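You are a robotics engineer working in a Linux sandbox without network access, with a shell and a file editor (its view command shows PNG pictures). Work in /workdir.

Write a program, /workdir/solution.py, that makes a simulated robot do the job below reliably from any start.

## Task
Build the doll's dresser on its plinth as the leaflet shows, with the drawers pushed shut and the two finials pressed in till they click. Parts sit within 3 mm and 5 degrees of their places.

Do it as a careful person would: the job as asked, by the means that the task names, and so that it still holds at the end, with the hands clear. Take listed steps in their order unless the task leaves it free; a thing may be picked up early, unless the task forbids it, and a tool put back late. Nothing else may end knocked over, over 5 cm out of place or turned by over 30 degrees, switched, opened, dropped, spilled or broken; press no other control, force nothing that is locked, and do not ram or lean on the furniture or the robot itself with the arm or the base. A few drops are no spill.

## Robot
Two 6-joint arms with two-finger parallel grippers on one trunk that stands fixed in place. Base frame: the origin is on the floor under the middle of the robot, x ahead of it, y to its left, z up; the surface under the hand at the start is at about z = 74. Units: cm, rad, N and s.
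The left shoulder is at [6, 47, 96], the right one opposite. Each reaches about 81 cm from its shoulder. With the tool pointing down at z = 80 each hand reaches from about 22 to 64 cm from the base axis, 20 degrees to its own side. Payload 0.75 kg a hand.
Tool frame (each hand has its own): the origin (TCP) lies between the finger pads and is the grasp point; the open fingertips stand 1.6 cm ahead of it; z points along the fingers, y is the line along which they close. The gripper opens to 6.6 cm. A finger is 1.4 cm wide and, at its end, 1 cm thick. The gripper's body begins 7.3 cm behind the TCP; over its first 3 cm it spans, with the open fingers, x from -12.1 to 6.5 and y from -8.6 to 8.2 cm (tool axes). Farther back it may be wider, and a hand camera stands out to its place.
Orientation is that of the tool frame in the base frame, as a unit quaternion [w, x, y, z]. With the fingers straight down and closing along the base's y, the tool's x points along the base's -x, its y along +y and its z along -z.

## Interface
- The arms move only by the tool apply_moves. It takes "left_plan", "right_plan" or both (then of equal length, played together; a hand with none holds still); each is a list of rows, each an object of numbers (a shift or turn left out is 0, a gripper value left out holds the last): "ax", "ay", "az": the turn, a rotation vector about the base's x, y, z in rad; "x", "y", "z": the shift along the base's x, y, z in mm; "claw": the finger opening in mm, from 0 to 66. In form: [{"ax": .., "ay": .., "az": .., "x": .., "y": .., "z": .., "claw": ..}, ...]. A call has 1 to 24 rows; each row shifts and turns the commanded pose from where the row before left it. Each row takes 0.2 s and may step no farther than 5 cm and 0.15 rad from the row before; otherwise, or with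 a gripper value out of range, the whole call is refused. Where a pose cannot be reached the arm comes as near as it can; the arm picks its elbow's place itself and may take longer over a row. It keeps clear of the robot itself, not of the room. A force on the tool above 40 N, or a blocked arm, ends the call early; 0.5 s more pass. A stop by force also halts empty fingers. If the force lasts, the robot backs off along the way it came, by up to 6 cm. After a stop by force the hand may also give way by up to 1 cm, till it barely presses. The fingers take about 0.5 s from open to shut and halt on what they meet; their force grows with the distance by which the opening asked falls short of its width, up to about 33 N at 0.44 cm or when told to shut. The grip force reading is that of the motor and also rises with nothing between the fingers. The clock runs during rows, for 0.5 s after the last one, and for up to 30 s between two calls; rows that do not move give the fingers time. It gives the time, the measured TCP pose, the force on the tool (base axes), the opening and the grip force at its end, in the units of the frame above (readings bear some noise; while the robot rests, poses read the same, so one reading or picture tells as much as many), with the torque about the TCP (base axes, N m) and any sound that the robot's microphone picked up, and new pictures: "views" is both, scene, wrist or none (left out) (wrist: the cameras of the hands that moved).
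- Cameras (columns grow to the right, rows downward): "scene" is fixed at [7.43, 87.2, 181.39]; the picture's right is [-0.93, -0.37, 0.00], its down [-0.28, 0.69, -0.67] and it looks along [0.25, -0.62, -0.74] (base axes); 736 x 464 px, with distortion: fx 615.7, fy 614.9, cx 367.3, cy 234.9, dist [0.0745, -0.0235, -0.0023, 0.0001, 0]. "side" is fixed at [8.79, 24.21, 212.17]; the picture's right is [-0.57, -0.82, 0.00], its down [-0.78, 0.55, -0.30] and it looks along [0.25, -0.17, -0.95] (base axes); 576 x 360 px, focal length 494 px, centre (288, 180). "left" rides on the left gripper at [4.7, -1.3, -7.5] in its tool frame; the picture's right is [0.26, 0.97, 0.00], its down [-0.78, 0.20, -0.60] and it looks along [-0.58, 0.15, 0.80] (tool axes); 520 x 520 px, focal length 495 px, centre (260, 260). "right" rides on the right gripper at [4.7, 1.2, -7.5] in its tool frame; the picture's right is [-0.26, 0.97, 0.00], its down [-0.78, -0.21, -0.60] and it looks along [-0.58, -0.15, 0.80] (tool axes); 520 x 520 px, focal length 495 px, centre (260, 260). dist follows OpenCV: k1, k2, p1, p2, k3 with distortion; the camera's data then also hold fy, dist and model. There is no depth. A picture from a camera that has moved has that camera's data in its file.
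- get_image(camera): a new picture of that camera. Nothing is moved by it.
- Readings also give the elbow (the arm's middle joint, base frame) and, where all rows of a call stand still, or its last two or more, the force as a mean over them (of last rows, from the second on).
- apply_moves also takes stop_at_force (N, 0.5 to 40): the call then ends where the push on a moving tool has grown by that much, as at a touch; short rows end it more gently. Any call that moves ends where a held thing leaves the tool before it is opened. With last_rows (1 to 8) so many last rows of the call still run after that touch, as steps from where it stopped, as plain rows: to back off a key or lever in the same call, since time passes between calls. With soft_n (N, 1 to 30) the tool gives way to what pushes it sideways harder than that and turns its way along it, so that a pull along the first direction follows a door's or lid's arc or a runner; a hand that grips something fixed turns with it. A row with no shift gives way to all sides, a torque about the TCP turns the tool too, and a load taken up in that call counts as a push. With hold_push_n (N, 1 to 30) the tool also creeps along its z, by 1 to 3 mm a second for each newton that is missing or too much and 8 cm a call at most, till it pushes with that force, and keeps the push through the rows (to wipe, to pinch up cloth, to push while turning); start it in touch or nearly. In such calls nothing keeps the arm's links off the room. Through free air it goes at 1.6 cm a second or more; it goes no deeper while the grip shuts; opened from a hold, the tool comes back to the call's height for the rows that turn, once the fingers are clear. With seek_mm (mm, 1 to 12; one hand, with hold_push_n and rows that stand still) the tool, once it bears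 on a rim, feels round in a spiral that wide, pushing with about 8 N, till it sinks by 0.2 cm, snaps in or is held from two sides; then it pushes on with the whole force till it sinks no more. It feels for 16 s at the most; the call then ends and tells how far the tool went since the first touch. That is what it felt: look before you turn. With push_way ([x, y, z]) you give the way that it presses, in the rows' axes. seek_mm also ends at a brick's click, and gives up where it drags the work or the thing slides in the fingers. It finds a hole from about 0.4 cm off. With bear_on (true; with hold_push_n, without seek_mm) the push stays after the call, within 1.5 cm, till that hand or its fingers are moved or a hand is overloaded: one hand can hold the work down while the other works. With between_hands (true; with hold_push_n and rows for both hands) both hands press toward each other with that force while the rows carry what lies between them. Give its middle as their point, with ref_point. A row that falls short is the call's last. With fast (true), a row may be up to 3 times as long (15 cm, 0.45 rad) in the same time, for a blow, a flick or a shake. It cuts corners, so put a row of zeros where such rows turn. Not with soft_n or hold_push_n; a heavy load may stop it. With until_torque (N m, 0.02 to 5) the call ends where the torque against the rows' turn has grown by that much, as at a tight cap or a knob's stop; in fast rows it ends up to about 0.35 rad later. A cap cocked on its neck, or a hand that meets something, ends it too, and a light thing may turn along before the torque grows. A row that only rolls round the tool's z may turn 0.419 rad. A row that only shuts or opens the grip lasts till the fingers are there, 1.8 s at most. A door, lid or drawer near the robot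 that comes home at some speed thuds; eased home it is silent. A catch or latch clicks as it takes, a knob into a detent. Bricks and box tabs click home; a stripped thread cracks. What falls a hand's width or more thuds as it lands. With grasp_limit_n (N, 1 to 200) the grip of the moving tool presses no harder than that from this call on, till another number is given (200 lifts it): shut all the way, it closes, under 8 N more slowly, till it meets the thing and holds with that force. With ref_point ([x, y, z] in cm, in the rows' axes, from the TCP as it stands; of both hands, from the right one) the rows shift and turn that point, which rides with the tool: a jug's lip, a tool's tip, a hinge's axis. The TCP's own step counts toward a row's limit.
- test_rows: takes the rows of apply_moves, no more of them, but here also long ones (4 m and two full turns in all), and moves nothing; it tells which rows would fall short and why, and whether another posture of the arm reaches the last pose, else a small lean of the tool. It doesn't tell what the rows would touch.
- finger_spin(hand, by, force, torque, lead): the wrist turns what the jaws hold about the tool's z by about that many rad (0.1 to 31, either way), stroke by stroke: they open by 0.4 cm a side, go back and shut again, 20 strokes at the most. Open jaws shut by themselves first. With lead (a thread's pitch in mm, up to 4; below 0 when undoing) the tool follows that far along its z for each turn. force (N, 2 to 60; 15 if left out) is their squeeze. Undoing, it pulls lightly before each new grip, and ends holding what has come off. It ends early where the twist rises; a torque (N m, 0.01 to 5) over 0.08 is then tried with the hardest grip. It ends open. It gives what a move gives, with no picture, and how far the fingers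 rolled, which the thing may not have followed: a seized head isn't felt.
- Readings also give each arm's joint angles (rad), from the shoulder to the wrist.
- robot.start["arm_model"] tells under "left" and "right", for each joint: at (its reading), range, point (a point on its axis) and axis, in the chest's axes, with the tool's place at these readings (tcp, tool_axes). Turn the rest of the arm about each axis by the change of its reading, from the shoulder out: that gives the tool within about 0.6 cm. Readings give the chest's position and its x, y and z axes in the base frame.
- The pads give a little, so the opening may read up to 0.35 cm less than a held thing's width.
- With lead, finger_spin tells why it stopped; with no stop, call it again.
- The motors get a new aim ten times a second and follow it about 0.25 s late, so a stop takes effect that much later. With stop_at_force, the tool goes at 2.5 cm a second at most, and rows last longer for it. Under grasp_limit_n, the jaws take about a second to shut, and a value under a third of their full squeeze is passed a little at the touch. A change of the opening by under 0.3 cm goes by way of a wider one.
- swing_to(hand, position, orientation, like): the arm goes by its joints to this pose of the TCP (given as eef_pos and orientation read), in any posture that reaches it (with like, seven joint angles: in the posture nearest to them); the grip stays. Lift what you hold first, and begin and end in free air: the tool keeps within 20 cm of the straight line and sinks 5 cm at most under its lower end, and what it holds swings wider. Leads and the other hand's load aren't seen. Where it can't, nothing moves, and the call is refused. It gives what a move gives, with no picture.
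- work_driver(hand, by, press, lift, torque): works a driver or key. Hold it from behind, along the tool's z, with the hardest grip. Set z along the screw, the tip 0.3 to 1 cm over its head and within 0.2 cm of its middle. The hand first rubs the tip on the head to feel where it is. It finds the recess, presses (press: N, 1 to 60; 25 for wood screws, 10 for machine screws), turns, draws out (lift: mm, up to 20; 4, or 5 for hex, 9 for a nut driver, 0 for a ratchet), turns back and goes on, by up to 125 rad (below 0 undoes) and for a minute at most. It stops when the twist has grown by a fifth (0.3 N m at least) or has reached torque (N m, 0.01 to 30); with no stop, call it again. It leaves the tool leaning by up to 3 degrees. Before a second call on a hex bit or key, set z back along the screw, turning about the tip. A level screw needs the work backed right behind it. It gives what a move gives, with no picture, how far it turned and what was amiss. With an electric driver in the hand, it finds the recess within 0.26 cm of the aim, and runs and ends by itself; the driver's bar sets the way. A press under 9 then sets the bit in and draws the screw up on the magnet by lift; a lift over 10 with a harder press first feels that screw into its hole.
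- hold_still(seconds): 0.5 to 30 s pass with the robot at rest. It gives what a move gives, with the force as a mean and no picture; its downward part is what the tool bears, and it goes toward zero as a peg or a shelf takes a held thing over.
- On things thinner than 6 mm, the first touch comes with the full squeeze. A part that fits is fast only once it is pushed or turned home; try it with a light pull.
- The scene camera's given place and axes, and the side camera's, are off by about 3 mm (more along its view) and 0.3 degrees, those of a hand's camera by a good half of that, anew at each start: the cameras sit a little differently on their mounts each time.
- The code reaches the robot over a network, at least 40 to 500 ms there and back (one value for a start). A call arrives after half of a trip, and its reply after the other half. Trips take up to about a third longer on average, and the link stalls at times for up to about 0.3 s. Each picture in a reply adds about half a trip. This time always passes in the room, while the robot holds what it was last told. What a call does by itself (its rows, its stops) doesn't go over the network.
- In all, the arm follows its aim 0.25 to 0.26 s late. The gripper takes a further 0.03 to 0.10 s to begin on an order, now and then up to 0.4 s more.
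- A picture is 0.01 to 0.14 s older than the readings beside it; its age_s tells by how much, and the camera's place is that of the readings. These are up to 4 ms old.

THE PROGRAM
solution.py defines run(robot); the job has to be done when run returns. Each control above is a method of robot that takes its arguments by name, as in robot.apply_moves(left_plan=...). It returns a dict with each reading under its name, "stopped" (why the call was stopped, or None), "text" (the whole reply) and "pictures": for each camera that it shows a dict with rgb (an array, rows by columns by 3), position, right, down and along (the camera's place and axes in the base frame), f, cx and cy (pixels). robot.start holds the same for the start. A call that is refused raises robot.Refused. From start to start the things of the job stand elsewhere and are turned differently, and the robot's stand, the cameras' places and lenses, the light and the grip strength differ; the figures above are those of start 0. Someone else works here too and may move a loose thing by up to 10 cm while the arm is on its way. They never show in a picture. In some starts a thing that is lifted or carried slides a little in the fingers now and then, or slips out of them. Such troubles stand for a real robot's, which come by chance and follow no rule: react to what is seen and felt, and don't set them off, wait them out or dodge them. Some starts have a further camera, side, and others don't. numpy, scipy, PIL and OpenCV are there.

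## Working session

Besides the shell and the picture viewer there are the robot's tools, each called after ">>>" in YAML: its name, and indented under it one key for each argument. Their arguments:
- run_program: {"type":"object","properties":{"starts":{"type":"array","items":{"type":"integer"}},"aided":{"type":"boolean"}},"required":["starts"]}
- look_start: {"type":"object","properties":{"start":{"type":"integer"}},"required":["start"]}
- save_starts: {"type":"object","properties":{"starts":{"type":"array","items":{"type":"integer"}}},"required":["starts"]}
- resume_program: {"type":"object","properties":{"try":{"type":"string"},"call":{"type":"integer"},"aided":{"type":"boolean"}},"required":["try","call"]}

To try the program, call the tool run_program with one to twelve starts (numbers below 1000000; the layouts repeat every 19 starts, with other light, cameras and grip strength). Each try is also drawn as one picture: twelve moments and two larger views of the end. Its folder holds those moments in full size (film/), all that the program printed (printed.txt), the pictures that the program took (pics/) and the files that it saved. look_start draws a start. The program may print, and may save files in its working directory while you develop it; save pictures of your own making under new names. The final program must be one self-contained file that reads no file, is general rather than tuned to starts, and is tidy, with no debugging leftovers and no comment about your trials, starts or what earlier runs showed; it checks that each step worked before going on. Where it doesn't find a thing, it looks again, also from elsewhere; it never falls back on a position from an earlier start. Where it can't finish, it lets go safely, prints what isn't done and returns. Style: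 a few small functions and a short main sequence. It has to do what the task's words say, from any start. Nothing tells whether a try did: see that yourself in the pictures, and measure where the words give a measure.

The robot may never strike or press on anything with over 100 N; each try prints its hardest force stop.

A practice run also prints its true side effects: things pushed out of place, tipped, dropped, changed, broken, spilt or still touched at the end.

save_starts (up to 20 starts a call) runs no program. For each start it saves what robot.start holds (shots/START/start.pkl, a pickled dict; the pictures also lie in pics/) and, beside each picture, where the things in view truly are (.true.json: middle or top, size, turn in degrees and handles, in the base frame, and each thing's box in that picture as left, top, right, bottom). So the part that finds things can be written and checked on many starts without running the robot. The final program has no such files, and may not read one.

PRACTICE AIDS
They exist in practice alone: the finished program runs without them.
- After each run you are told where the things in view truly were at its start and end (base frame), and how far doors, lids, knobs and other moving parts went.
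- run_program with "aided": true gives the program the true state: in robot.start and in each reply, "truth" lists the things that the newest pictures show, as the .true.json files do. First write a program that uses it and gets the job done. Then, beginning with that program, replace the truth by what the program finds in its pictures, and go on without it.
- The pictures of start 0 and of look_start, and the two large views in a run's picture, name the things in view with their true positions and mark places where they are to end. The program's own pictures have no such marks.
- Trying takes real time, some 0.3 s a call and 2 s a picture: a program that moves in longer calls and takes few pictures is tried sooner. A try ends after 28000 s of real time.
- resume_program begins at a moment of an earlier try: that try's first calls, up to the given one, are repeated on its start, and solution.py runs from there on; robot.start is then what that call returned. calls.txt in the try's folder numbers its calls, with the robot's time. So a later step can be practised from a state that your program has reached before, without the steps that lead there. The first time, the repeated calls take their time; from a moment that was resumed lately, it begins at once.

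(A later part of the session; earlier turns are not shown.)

```bash
cd /workdir && ls && wc -l src/*.py dev/*.py && cat src/a_math.py src/b_shapes.py
```

```text
an1.py
an2.py
an3.py
ba.py
bench.py
brief.sh
build.py
crop.py
dev
dims.py
ed.py
fake.py
fing.py
kin.py
lg.sh
lib.py
mksurvey.py
model0.py
pics
resume.py
runs
shots
show.py
solution.py
src
start0
survey1.py
tmp
tools.py
vis0.py
    65 src/a_math.py
   205 src/b_shapes.py
    95 src/c_things.py
   193 src/d_arm.py
   244 src/e_vision.py
   223 src/f_cell.py
   183 src/g_room.py
   225 src/h_plan.py
   329 src/i_skills.py
   171 src/j_main.py
    24 dev/e1.py
    28 dev/e2.py
     1 dev/few.py
   201 dev/log.py
    26 dev/x.py
  2213 total
"""Builds the doll's dresser. Units: cm, rad, N. Poses are 4 x 4 matrices in the kit's frame:
origin on the mat under the plinth, x towards the dresser's back, y to the left, z up."""
import collections
import contextlib
import functools
import itertools
import re

import cv2
import numpy as np
from scipy.linalg import block_diag
from scipy.sparse.csgraph import dijkstra
from scipy.spatial.transform import Rotation

inv, norm = np.linalg.inv, np.linalg.norm
X, Y, Z = np.eye(3)
dice = np.random.default_rng(0)


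class Mishap(Exception):
    """A step went otherwise than planned; it is begun again from what the cameras show."""


# ---------------------------------------------------------------- poses

def pose(at=(0, 0, 0), axes=np.eye(3)):
    T = np.zeros(np.broadcast_shapes(np.shape(at)[:-1], np.shape(axes)[:-2]) + (4, 4))
    T[..., :3, :3], T[..., :3, 3], T[..., 3, 3] = axes, at, 1
    return T


def shift(x=0, y=0, z=0):
    return pose((x, y, z))


def rotation(axis, angle):
    cross, angle = np.cross(np.eye(3), axis), np.asarray(angle)[..., None, None]
    return np.eye(3) + np.sin(angle) * cross + (1 - np.cos(angle)) * (cross @ cross)


def turn(axis, degrees):
    return pose(axes=rotation(axis, np.radians(degrees)))


def moved(T, step):
    """T shifted by step[:3] and turned about its own origin by the rotation vector step[3:]."""
    return pose(T[:3, 3] + step[:3], Rotation.from_rotvec(step[3:]).as_matrix() @ T[:3, :3])


def step_to(A, B):
    """The step for which moved(A, step) is B."""
    return np.r_[B[:3, 3] - A[:3, 3], Rotation.from_matrix(B[:3, :3] @ A[:3, :3].T).as_rotvec()]


def place(T, points):
    return np.asarray(points) @ np.swapaxes(T[..., :3, :3], -1, -2) + (T[:, None, :3, 3] if T.ndim > 2 else T[:3, 3])


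def unit(v):
    return v / np.maximum(norm(v, axis=-1, keepdims=True), 1e-9)


def spread(*sigmas):
    return np.diag(np.square(sigmas, dtype=float))



# ---------------------------------------------------------------- shapes

WOOD, WHITE, BROWN, GREEN, TEAL, RED, BLUE, GOLD, BLACK, PALE = np.array([
    (240, 205, 155), (250, 245, 230), (115, 75, 52), (72, 112, 80), (85, 150, 140),
    (175, 56, 48), (66, 100, 180), (235, 180, 30), (40, 38, 40), (215, 205, 200)], float)
POSTS = (-6.2, 0, 6.2)


def rectangle(x, y, half_x, half_y):
    return [(x + a * half_x, y + b * half_y) for a, b in ((-1, -1), (1, -1), (1, 1), (-1, 1))]


def circle(x, y, radius):
    return [(x + radius * np.cos(a), y + radius * np.sin(a)) for a in np.arange(12) * np.pi / 6]


def bevelled(corners):
    """An outline in which each corner given as (x, y, bevel) is cut off."""
    xy = np.array([c[:2] for c in corners], float)
    outline = []
    for corner, here, before, after in zip(corners, xy, np.roll(xy, 1, 0), np.roll(xy, -1, 0)):
        outline += [here + corner[2] * unit(p - here) for p in (before, after)] if len(corner) > 2 else [here]
    return outline


def ring(outline, z):
    return np.c_[np.array(outline, float), np.full(len(outline), z)]


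def band(low, high, colour):
    """The faces between two rings. A face is (its rings, its colour)."""
    return [([np.array([low[i - 1], low[i], high[i], high[i - 1]])], colour) for i in range(len(low))]


def board(corners, z0, z1, colour=WOOD, top=None, bottom=None, holes=()):
    """The faces of an outline raised from z0 to z1. A hole is (outline, upper bevel, lower bevel)."""
    outline = bevelled(corners)
    faces = band(ring(outline, z0), ring(outline, z1), colour)
    upper, lower = [ring(outline, z1)], [ring(outline, z0)[::-1]]
    for hole, above, below in holes:
        hole = np.array(hole)[::-1]
        rings = [ring(hole + wider * np.sign(hole - hole.mean(0)), z)
                 for wider, z in ((below, z0), (0, z0 + below), (0, z1 - above), (above, z1))]
        for low, high, shade in zip(rings, rings[1:], (.8, .55, .8)):
            faces += band(low, high, colour * shade) if high[0, 2] > low[0, 2] else []
        upper.append(rings[-1])
        lower.append(rings[0][::-1])
    return faces + [(upper, colour if top is None else top), (lower, colour if bottom is None else bottom)]


def turned_on_lathe(profile, colour):
    rings = [ring(circle(0, 0, radius), z) for z, radius in profile]
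    faces = [face for low, high in zip(rings, rings[1:]) for face in band(low, high, colour)]
    return faces + [([rings[0][::-1]], colour), ([rings[-1]], colour)]


def placed_faces(T, faces):
    return [([place(T, r) for r in rings], colour) for rings, colour in faces]


def box_faces(box, colour, top=None):
    x0, x1, y0, y1, z0, z1 = box
    return board([(x0, y0), (x1, y0), (x1, y1), (x0, y1)], z0, z1, colour, top)


def centred(x, y, half_x, half_y, z0, z1):
    return x - half_x, x + half_x, y - half_y, y + half_y, z0, z1


def skin(box, spacing):
    """Points all over the surface of a box (x0, x1, y0, y1, z0, z1)."""
    low, high = np.reshape(box, (3, 2)).T
    steps = [np.linspace(a, b, int(np.ceil((b - a) / spacing)) + 1) for a, b in zip(low, high)]
    points = np.array(list(itertools.product(*steps)))
    return points[(np.isclose(points, low) | np.isclose(points, high)).any(1)]


class Shape:
    """Flat coloured faces for the cameras, and boxes for the planner.
    On a round shape, the faces of one colour form one patch with no edges in it."""

    def __init__(self, faces, boxes=(), is_round=False):
        self.rings = [rings for rings, _ in faces]
        self.colours = np.array([colour for _, colour in faces])
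        self.patches = (self.colours == self.colours[:, None]).all(2).argmax(1) if is_round else np.arange(len(faces))
        self.normals = unit(np.array([np.cross(r[0], np.roll(r[0], -1, 0)).sum(0) for r in self.rings]))
        self.anchors = np.array([r[0][0] for r in self.rings])
        self.starts = np.vstack([r for rings in self.rings for r in rings])
        self.ends = np.vstack([np.roll(r, -1, 0) for rings in self.rings for r in rings])
        self.face_of = np.concatenate([np.full(len(r), i) for i, rings in enumerate(self.rings) for r in rings])
        self.low, self.high = self.starts.min(0), self.starts.max(0)
        self.boxes = np.reshape(boxes, (-1, 3, 2)).astype(float)

    def points(self):
        return np.vstack([skin(box, 1) for box in self.boxes])


def block_shape(colour, *boxes):
    return Shape([face for box in boxes for face in box_faces(box, colour)], boxes)


def notch(at, mouth, half=.33):
    return [(mouth, at + half, .15), (0, at + half), (0, at - half), (mouth, at - half, .15)]


def upright_shape(depth, height, foot, head, notches):
    """A side: half its depth and height, the spans of its two tenons, the heights of its notches."""
    tip = height + .9
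    corners = [(-depth, -height), (foot[0], -height), (foot[0], -tip, .15), (foot[1], -tip, .15),
               (foot[1], -height), (depth, -height), (depth, height), (head[1], height), (head[1], tip, .15),
               (head[0], tip, .15), (head[0], height), (-depth, height)]
    corners += [corner for at in notches for corner in notch(at, -depth, .345)]
    boxes = [centred(0, 0, depth, .3, -height, height), (*foot, -.3, .3, -tip, 0), (*head, -.3, .3, 0, tip)]
    return Shape(placed_faces(turn(X, 90), board(corners, -.3, .3)), boxes)


def shelf_shape(depth, notches):
    corners = [(-depth, -7.1), (depth, -7.1)] + [c for at in notches for c in notch(at, depth)[::-1]]
    return Shape(board(corners + [(depth, 7.1), (-depth, 7.1)], -.3, .3), [centred(0, 0, depth, 7.1, -.3, .3)])


def slab_shape(depth, length, height, top, holes):
    return Shape(board(rectangle(0, 0, depth, length), -height, height, top=top, holes=holes),
                 [centred(0, 0, depth, length, -height, height)])


def drawer_shape(colour):
    front, floor = centred(-1.4, 0, .2, 2.75, -1.53, 1.53), centred(.7, 0, 1.9, 2.45, -1.53, -1.23)
    outline = [(-1.2, -2.75), (2.9, -2.75, .2), (2.9, 2.75, .2), (-1.2, 2.75)]
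    walls = board(outline + [(-1.2, 2.45), (2.6, 2.45), (2.6, -2.45), (-1.2, -2.45)], -1.53, 1.53)
    knob = turned_on_lathe([(-2.85, .45), (-2.8, .56), (-2.68, .64), (-2.3, .64), (-2.18, .5), (-2.18, .3), (-1.6, .3)], WOOD)
    boxes = [front, floor, (2.6, 2.9, -2.75, 2.75, -1.53, 1.53), centred(-2.25, 0, .65, .65, -.65, .65)]
    boxes += [centred(.85, y, 2.05, .15, -1.53, 1.53) for y in (-2.6, 2.6)]
    return Shape(box_faces(front, colour) + walls + box_faces(floor, .7 * WOOD) + placed_faces(turn(Y, 90), knob),
                 boxes)


def panel_shape():
    corners = [(*corner, .15) for corner in rectangle(0, 0, 8.5, 5.5)]
    return Shape(placed_faces(turn(Y, 90), board(corners, -.25, .25, top=TEAL, bottom=TEAL)),
                 [centred(0, 0, .25, 5.5, -8.5, 8.5)])


def finial_shape():
    egg = [(.55 + np.sin(angle), .72 * np.cos(angle)) for angle in np.radians(range(-72, 73, 24))]
    head = turned_on_lathe([(-.7, .72), (-.45, .72), *egg, (1.6, .2)], GOLD)
    return Shape(head + turned_on_lathe([(-1.6, .26), (-.7, .26)], BROWN),
                 [centred(0, 0, .6, .6, -.7, 1.5), centred(0, 0, .26, .26, -1.6, 0)], is_round=True)


def mat_shape():
    """The mat with the tray and the holders that are fixed to it."""
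    mat = (-21, 9, -34, 34, -1.8, 0)
    holders = [centred(0, 0, 3.73, 7.92, 0, .78), centred(6.8, 25.5, .87, 6.13, 0, 2.18)]
    holders += [centred(-16.5, y, 1.95, .95, 0, 1.1) for y in (12.5, 17.2, 21.9)]
    holders += [centred(-16.6, y, 1.35, .95, 0, 1.1) for y in (27, 31.5)]
    holders += [centred(x, -30.8, .95, .95, 0, 1.1) for x in (.5, 6)]
    holders += [centred(x, y + side, depth, .4, 0, .8) for side in (-3.2, 3.2) for x, y, depth in (
        (-17.5, -18.2, 1.2), (-11, -18.2, 1.85), (-3.5, -18.2, 2.25), (5.2, -18.2, 2.9), (.9, 21.5, 1.2))]
    return Shape(box_faces(mat, .7 * WOOD, GREEN) + [f for box in holders for f in box_faces(box, BROWN)],
                 [mat] + holders)


def finger_ring(z):
    """The corners of a finger's section at z in the tool's frame; y counts from where it touches a held thing."""
    x0, x1, y0, y1 = [np.interp(z, (-7.3, -4.8, -3.6, 1.64), column) for column in (
        (-2.3, -3, -2.05, -.16), (1.9, 2.6, 1.82, .835), (.55, .55, .52, 0), (2.9, 2.9, 2.68, .207))]
    return ring([(x0, y0), (x1, y0), (x1, y1), (x0, y1)], z)


def finger_shape(side, *heights):
    rings = [(finger_ring(z) * (1, side, 1))[::side] for z in heights]
    faces = [face for low, high in zip(rings, rings[1:]) for face in band(low, high, BLACK)]
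    return Shape(faces + [([rings[-1]], BLACK)])


GROOVE = rectangle(2.235, 0, .28, 5.53)
SHAPES = {
    "mat": mat_shape(),
    "plinth": slab_shape(2.9, 7.1, .7, WOOD, [(rectangle(-.5, y, 1.32, .32), .11, 0) for y in POSTS]
                         + [(GROOVE, .11, 0)]),
    "cupboard side": upright_shape(2.25, 3.5, (-1.45, 1.15), (-1.75, -.35), [.025]),
    "drawer shelf": shelf_shape(2.25, POSTS),
    "worktop": slab_shape(2.9, 7.3, .5, WHITE, [(rectangle(-1.4, y, .72, .32), 0, .11) for y in POSTS]
                          + [(rectangle(.8, y, .72, .32), .11, 0) for y in POSTS[::2]] + [(GROOVE, .11, 0)]),
    "back panel": panel_shape(),
    "red drawer": drawer_shape(RED),
    "blue drawer": drawer_shape(BLUE),
    "rack side": upright_shape(1.2, 4, (-.7, .7), (-.5, .5), [1.55, -1.25]),
    "plate shelf": shelf_shape(1.2, POSTS[::2]),
    "cornice": slab_shape(1.85, 7.3, .5, WHITE, [(rectangle(0, y, .52, .32), 0, .11) for y in POSTS[::2]]
                          + [(circle(0, y, .32), 0, 0) for y in (-4, 4)]),
    "finial": finial_shape(),
    "table": block_shape(PALE, (-24, 40, -55, 55, -8, -1.8)),
    "leaflet": block_shape(PALE, (0, 30, -37, 17, 0, 40)),
    "platform": block_shape(BLACK, (-30, 19, -65, 65, 60, 83.5)),
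    "hand": block_shape(BLACK, (-3.1, 3, -7.8, 7.8, -9.8, -7.3), (-11.7, 2, -3, 3, -13.5, -9.1),
                        (-3.5, 3.5, -3.5, 3.5, -23, -13), (4.5, 6.1, -2.2, 2.2, -9, -7.7)),
    **{("fingertip", side): finger_shape(side, -1.5, 1.64) for side in (-1, 1)},
    **{("finger", side): finger_shape(side, -7.3, -4.8, -3.6, -1.5) for side in (-1, 1)},
}
```

```bash
cd /workdir && cat src/c_things.py src/d_arm.py
```

```text
# ---------------------------------------------------------------- things and steps

IN_PLACE = spread(.07, .07, .05, .015, .015, .012)
WOBBLY = spread(.09, .22, .05, .035, .02, .015)
IN_HOLDER = spread(.12, .12, .03, .02, .015, .02)
ON_MAT = spread(.5, .5, .04, .015, .015, .12)
LET_GO = spread(.2, .2, .2, .04, .04, .04)
GRIPPED = spread(.2, .06, .2, .02, .06, .02)
ASKEW = spread(.6, .3, .6, .15, .15, .15)


class Thing:
    """Its pose is in the kit's frame or, while an arm holds it, in that tool's.
    Before each look it is believed to be at home, with the covariance doubt."""

    def __init__(self, name, at, doubt=None, holder=None):
        self.name, self.goal, self.width, self.redness, self.clicked = name, None, None, 0, False
        self.edges_in_view = self.edges_found = 0
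        self.expect(at, doubt, holder)

    def expect(self, at, doubt, holder=None):
        self.pose, self.home, self.doubt, self.holder = at, at, doubt, holder

    @property
    def shape(self):
        return SHAPES[self.name]

    @property
    def where(self):
        return self.holder.where @ self.pose if self.holder else self.pose

    @property
    def enough_edges(self):
        return min(20, 2.7 * norm(self.shape.high - self.shape.low))

    @property
    def seen(self):
        return self.edges_found > max(.6 * self.enough_edges, .45 * self.edges_in_view)

    @property
    def clearly_seen(self):
        return self.edges_found > max(self.enough_edges, .62 * self.edges_in_view)

    @property
    def missed(self):
        return self.edges_in_view > 1.5 * self.enough_edges and self.edges_found < .35 * self.edges_in_view

    @property
    def merit(self):
        return 3 * self.edges_found - self.edges_in_view

    def fits_better_than(self, other):
        shares = [thing.edges_found / (thing.edges_in_view + 4) for thing in (self, other)]
        return self.merit > other.merit + self.enough_edges / 2 and shares[0] > shares[1]

    def overlaps(self, other):
        points = place(inv(other.where) @ self.where, self.shape.points)
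        return ((points > other.shape.low - .1) & (points < other.shape.high + .1)).all(1).mean() > .3

    def twists(self):
        return np.kron(np.eye(2), self.holder.where[:3, :3] if self.holder else np.eye(3))

    def from_home(self):
        return step_to(self.home, self.pose)

    def nudge(self, step):
        self.pose = moved(self.pose, step)


HOLDERS = [("plinth", 0, 0, .7), ("drawer shelf", -3.5, -18.2, 1.1), ("worktop", 5.2, -18.2, 1.3),
           ("back panel", 6.8, 25.5, 8.5), ("cornice", -11, -18.2, 1.3),
           *[("cupboard side", -16.35, y, 4.6) for y in (12.5, 17.2, 21.9)],
           *[("rack side", -16.6, y, 5.1) for y in (27, 31.5)],
           *[("plate shelf", x, y, 1.1) for x, y in ((-17.5, -18.2), (.9, 21.5))],
           *[("finial", x, -30.8, 1.8) for x in (.5, 6)]]
DRAWERS = ["red drawer", "blue drawer"]
KIT = collections.Counter([name for name, *_ in HOLDERS] + 2 * DRAWERS)

# A part goes in along `way` and meets its mates at each gate, a distance before its goal.
# One that is slid in is aimed `high`, since it would tip its mates by bearing down on them, and is
# let go `short` of the goal. A fingertip can push it home at `spot` on the part, with about `force`.
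Step = collections.namedtuple("Step", "name goal way mates gates spot force short high", defaults=(1.5, 0, 0))
STEPS = [
    *[Step("cupboard side", shift(-.35, y, 4.9), -Z, "plinth", [.9], (.8, 0, 3.5)) for y in POSTS],
    Step("drawer shelf", shift(-.35, 0, 4.92), X, "cupboard side", [4.5, 2.25], (-2.25, 1.6, 0), 0, 1.45, .12),
    Step("worktop", shift(0, 0, 8.9), -Z, "cupboard side", [.9], (-.4, 0, .5)),
    Step("back panel", shift(2.235, 0, 8.9), -Z, "worktop", [9, 4.8, .95], (0, 0, 8.5)),
    *[Step(name, shift(-.95, y, z), X, "cupboard side", [4.55], (-2.85, 0, 0), 0, 1.8, .08)
      for name, z in (("red drawer", 2.93), ("blue drawer", 6.75)) for y in (-3.1, 3.1)],
    *[Step("rack side", shift(.8, y, 13.4), -Z, "worktop", [.9], (0, 0, 4.9)) for y in POSTS[::2]],
    *[Step("plate shelf", shift(.8, 0, z), X, "rack side", [2.4, 1.2], (-1.2, 0, 0), 0, .65, .1) for z in (12.15, 14.95)],
    Step("cornice", shift(.8, 0, 17.9), -Z, "rack side", [.9], (0, 0, .5)),
    *[Step("finial", shift(.8, y, 19.1), -Z, "cornice", [.9], (0, 0, 1.6), 4) for y in (-4, 4)],
]

# ---------------------------------------------------------------- arms

UPPER_ARM, FOREARM, HAND = np.array([5.955, 0, 30]), 30, 19.98
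JOINT_RANGE = np.array([(-2.9, -1.7, .45, -2.9, .25, -2.9), (2.9, 1.22, 2.75, 2.9, 1.95, 2.9)])
JOINT_STOPS = JOINT_RANGE + np.outer((-1, 1), (.1, .025, .1, .1, .1, .1))
STIFFNESS = np.array([5000, 26500, 22000, 1000, 4300, 900])
SAG_BY_LEVER = np.array([0, 1.85, 1.5, 9, 5.5, 0]) * 1e-4
FRICTION = np.array([5.3, 3.3, 4, 1.3, 1.2, 3.6]) * 1e-3
DRIFT = spread(.004, .006, .006, .012, .012, .012, .1, .1, .1)
OPEN, EMPTY = 6.6, .15


class Arm:
    """error: what to add to the six joint readings and to the shoulder's place to get the true ones.
    order: the joint angles last asked for, from which the soft joints rest off by sag, friction and trim.
    trim: what is learnt from the misses, in a lasting part and one for the present posture."""

    def __init__(self, robot, name, kit):
        start, self.robot, self.name, self.kit = robot.start, robot, name, kit
        self.sign = -1 if name == "left" else 1
        self.base = inv(kit) @ shift(*start["chest position"]) @ shift(6, -47 * self.sign)
        self.error = self.home = np.zeros(9)
        self.doubt = spread(.015, .015, .02, .05, .05, .05, .6, .6, .6)
        self.order, self.trim, self.clicked = None, np.zeros((2, 6)), False
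        self.read(start)
        mount = inv(kit @ self.where) @ camera_pose(start["pictures"][name])
        self.camera = Thing("camera", mount, spread(.15, .15, .2, .003, .003, .003), self)

    def read(self, reply):
        """Takes in the coarse joint readings, refined by the finer one of the tool's place."""
        coarse = np.delete(reply[self.name + "_joint angles"], 2)
        axes, places, T = self.chain(coarse)
        off = place(inv(self.kit), reply[self.name + "_eef_pos"]) + self.error[6:] - T[:3, 3]
        self.reading = coarse + np.linalg.pinv(np.cross(axes, T[:3, 3] - places).T) @ off
        self.opening = reply[self.name + "_opening"]
        self.where = self.tool(self.angles)

    @property
    def calibrated(self):
        return self.camera.pose is not self.camera.home

    @property
    def angles(self):
        return self.reading + self.error[:6]

    def chain(self, q):
        """The axes and places of the six joints at the angles q, and the tool's pose."""
        R, at = self.base[:3, :3], self.base[:3, 3] + self.error[6:] + np.zeros(np.shape(q)[:-1] + (3,))
        axes, places = [], []
        links = (0 * Z, UPPER_ARM, FOREARM * Z, 0 * Z, 0 * Z, HAND * Z)
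        for j, (axis, link) in enumerate(zip((self.sign * Z, Y, Y, self.sign * Z, Y, self.sign * Z), links)):
            R = R @ rotation(axis, q[..., j])
            axes.append(R @ axis)
            places.append(at)
            at = at + R @ link
        return np.stack(axes, -2), np.stack(places, -2), pose(at, R)

    def tool(self, q):
        return self.chain(q)[2]

    def solve(self, T):
        """The joint angles that bring the tool to T; not numbers where there are none."""
        T = inv(shift(*self.error[6:]) @ self.base) @ T
        x, y, z = np.moveaxis(T[..., :3, 3] - HAND * T[..., :3, 2], -1, 0)
        upper, kink = norm(UPPER_ARM), np.arctan2(UPPER_ARM[0], UPPER_ARM[2])
        bend = np.arccos(np.clip((x * x + y * y + z * z - upper ** 2 - FOREARM ** 2) / (2 * upper * FOREARM), -1, 1))
        waist = np.arctan2(y, x)
        lean = np.arctan2(np.hypot(x, y), z) - np.arctan2(FOREARM * np.sin(bend), upper + FOREARM * np.cos(bend))
        W = rotation(Y, -lean - bend) @ rotation(Z, -waist) @ T[..., :3, :3]
        q = np.stack([self.sign * waist, lean - kink, bend + kink, self.sign * np.arctan2(W[..., 1, 2], W[..., 0, 2]),
                      np.arccos(np.clip(W[..., 2, 2], -1, 1)), self.sign * np.arctan2(W[..., 2, 1], -W[..., 2, 0])], -1)
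        return np.where(((q > JOINT_STOPS[0]) & (q < JOINT_STOPS[1])).all(-1, keepdims=True), q, np.nan)

    def twists(self):
        """How the tool shifts and turns with each of the nine errors."""
        axes, places, T = self.chain(self.angles)
        return np.c_[np.c_[np.cross(axes, T[:3, 3] - places), axes].T, np.eye(6, 3)]

    def from_home(self):
        return self.error - self.home

    def nudge(self, step):
        self.error = self.error + step
        self.where = self.tool(self.angles)

    def parts(self):
        """What the cameras may see of this hand."""
        fingers = [Thing((name, side), shift(y=side * self.opening / 2), holder=self)
                   for name in ("fingertip", "finger") for side in (-1, 1)]
        return fingers + [Thing("hand", np.eye(4), holder=self)]

    def sag(self, q):
        """How far the arm's weight turns each joint from its order."""
        axes, places, T = self.chain(q)
        hand = T[..., None, :3, :] @ (-.8, 0, -10, 1) - places
        forearm, upper_arm = [(places[..., [j], :] - places) * (np.arange(6) < j)[:, None] for j in (3, 2)]
        return SAG_BY_LEVER * (np.cross(1.1 * hand + forearm + upper_arm, -Z) * axes).sum(-1)

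    def at_ease(self):
        """The order under which the joints stay where they are and push nowhere."""
        return self.reading - self.sag(self.angles) - self.trim.sum(0)

    def get_in_step(self):
        """Makes the standing order known again, as it is not at the start or after a stop."""
        if self.order is None:
            order = self.at_ease()
            T = self.kit @ shift(*-self.error[6:]) @ self.tool(order)
            try:
                self.read(self.robot.swing_to(
                    hand=self.name, position=T[:3, 3].tolist(), like=np.insert(order, 2, 0).tolist(),
                    orientation=np.roll(Rotation.from_matrix(T[:3, :3]).as_quat(), 1).tolist()))
                self.order = order
            except self.robot.Refused:
                self.order = self.reading

    def rows(self, orders):
        """The rows of apply_moves that lead from the standing order through these."""
        poses, rows = self.kit @ self.tool(np.vstack([self.order, orders])), []
        for A, B in zip(poses, poses[1:]):
            step = step_to(A, B)
            count = int(max(norm(step[:3]) / 4.9, norm(step[3:]) / .145)) + 1
            row = step * (10, 10, 10, 1, 1, 1) / count
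            rows += [dict(zip(("x", "y", "z", "ax", "ay", "az"), row.tolist()))] * count
        return rows

    def send(self, orders, opening=None, wait=1):
        """Fingers that are to close do so at once, fingers that are to open only at the end."""
        self.get_in_step()
        rows = self.rows(orders) + [{"x": 0}] * wait
        if opening is not None:
            first = 0 if opening < self.opening else len(rows) - wait - 1
            rows[first:] = [dict(row, claw=10 * opening) for row in rows[first:]]
        for part in np.array_split(rows, (len(rows) + 23) // 24):
            before, self.order = self.reading, None
            reply = self.robot.apply_moves(**{self.name + "_plan": list(part)})
            self.read(reply)
            self.clicked |= bool(re.search("heard.*(snap|click)", reply["text"]))
            self.doubt = self.doubt + DRIFT * norm((self.reading - before) * (1, 1, 1, .5, .5, .5))
            if reply["stopped"] or "out of reach" in reply["text"]:
                raise Mishap(f"the {self.name} arm stopped: {reply['stopped'] or 'out of reach'}")
        self.order = orders[-1]

    def follow(self, path, force=None, opening=None):
        """Moves through true joint angles, a row each, leading each joint by its friction.
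        With a force, it ends pushing so; without, it is in free air and learns its trim."""
        path, rows = np.vstack([self.angles, path]), np.arange(len(path))
        heading = np.clip((path[np.minimum(rows + 3, len(rows))] - path[np.maximum(rows - 4, 0)]) / .002, -1, 1)
        sag = self.sag(path[1:])
        self.trim[1] *= np.exp(-norm(path[-1] - path[0]) / .4)
        orders = path[1:] - self.error[:6] - sag - self.trim.sum(0) + (FRICTION + .4 * abs(sag)) * heading
        if force is not None:
            orders += (rows[:, None] + 1) / len(rows) * (force @ self.twists()[:3, :6]) / STIFFNESS
        self.send(orders, opening)
        if norm(step_to(self.where, self.tool(path[-1]))[:3]) > 1.5:
            self.order = None
            raise Mishap(f"the {self.name} arm was held up")
        if force is None:
            miss = np.clip(self.angles - path[-1], -.012, .012)
            self.trim = self.trim + [.1 * miss * (abs(heading[-1]) == 1), .4 * miss]

    def line(self, pace, T, *onward):
        """The joint path of a straight move to T, in rows of about pace, and of a row to each onward pose."""
        step = step_to(self.where, T)
        count = int(max(norm(step[:3]), 12 * norm(step[3:])) / pace) + 2
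        path = self.solve(np.array([moved(self.where, step * share) for share in eased(count)] + [*onward]))
        if not (abs(np.diff(np.vstack([self.angles, path]), axis=0)) < .5).all():
            raise Mishap(f"the {self.name} arm cannot go straight there")
        return path

    def go(self, T, opening=None):
        self.follow(self.line(.7, T), opening=opening)

    def slide(self, T, force=0 * Z):
        """Moves slowly and straight while in touch with something."""
        self.follow(self.line(.3, T), force)

    def run_up(self, T, way, within, opening=None, length=.65):
        """Comes to T along way, and again till the readings show the tool on that line."""
        for attempt in range(5):
            self.follow(self.line(.5, *[shift(*-way * length * k) @ T for k in (1, .7, .4, .15, 0)]), opening=opening)
            miss, opening = step_to(self.where, T), None
            if norm(np.r_[np.cross(miss[:3], way), 4 * miss[3:]]) < within * (1 + attempt / 5):
                return

    def grip(self, opening):
        self.send([self.at_ease()], opening, wait=4)


def eased(count):
    share = np.arange(1, count + 1) / count
    return share - np.sin(2 * np.pi * share) / (2 * np.pi) * .5
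```

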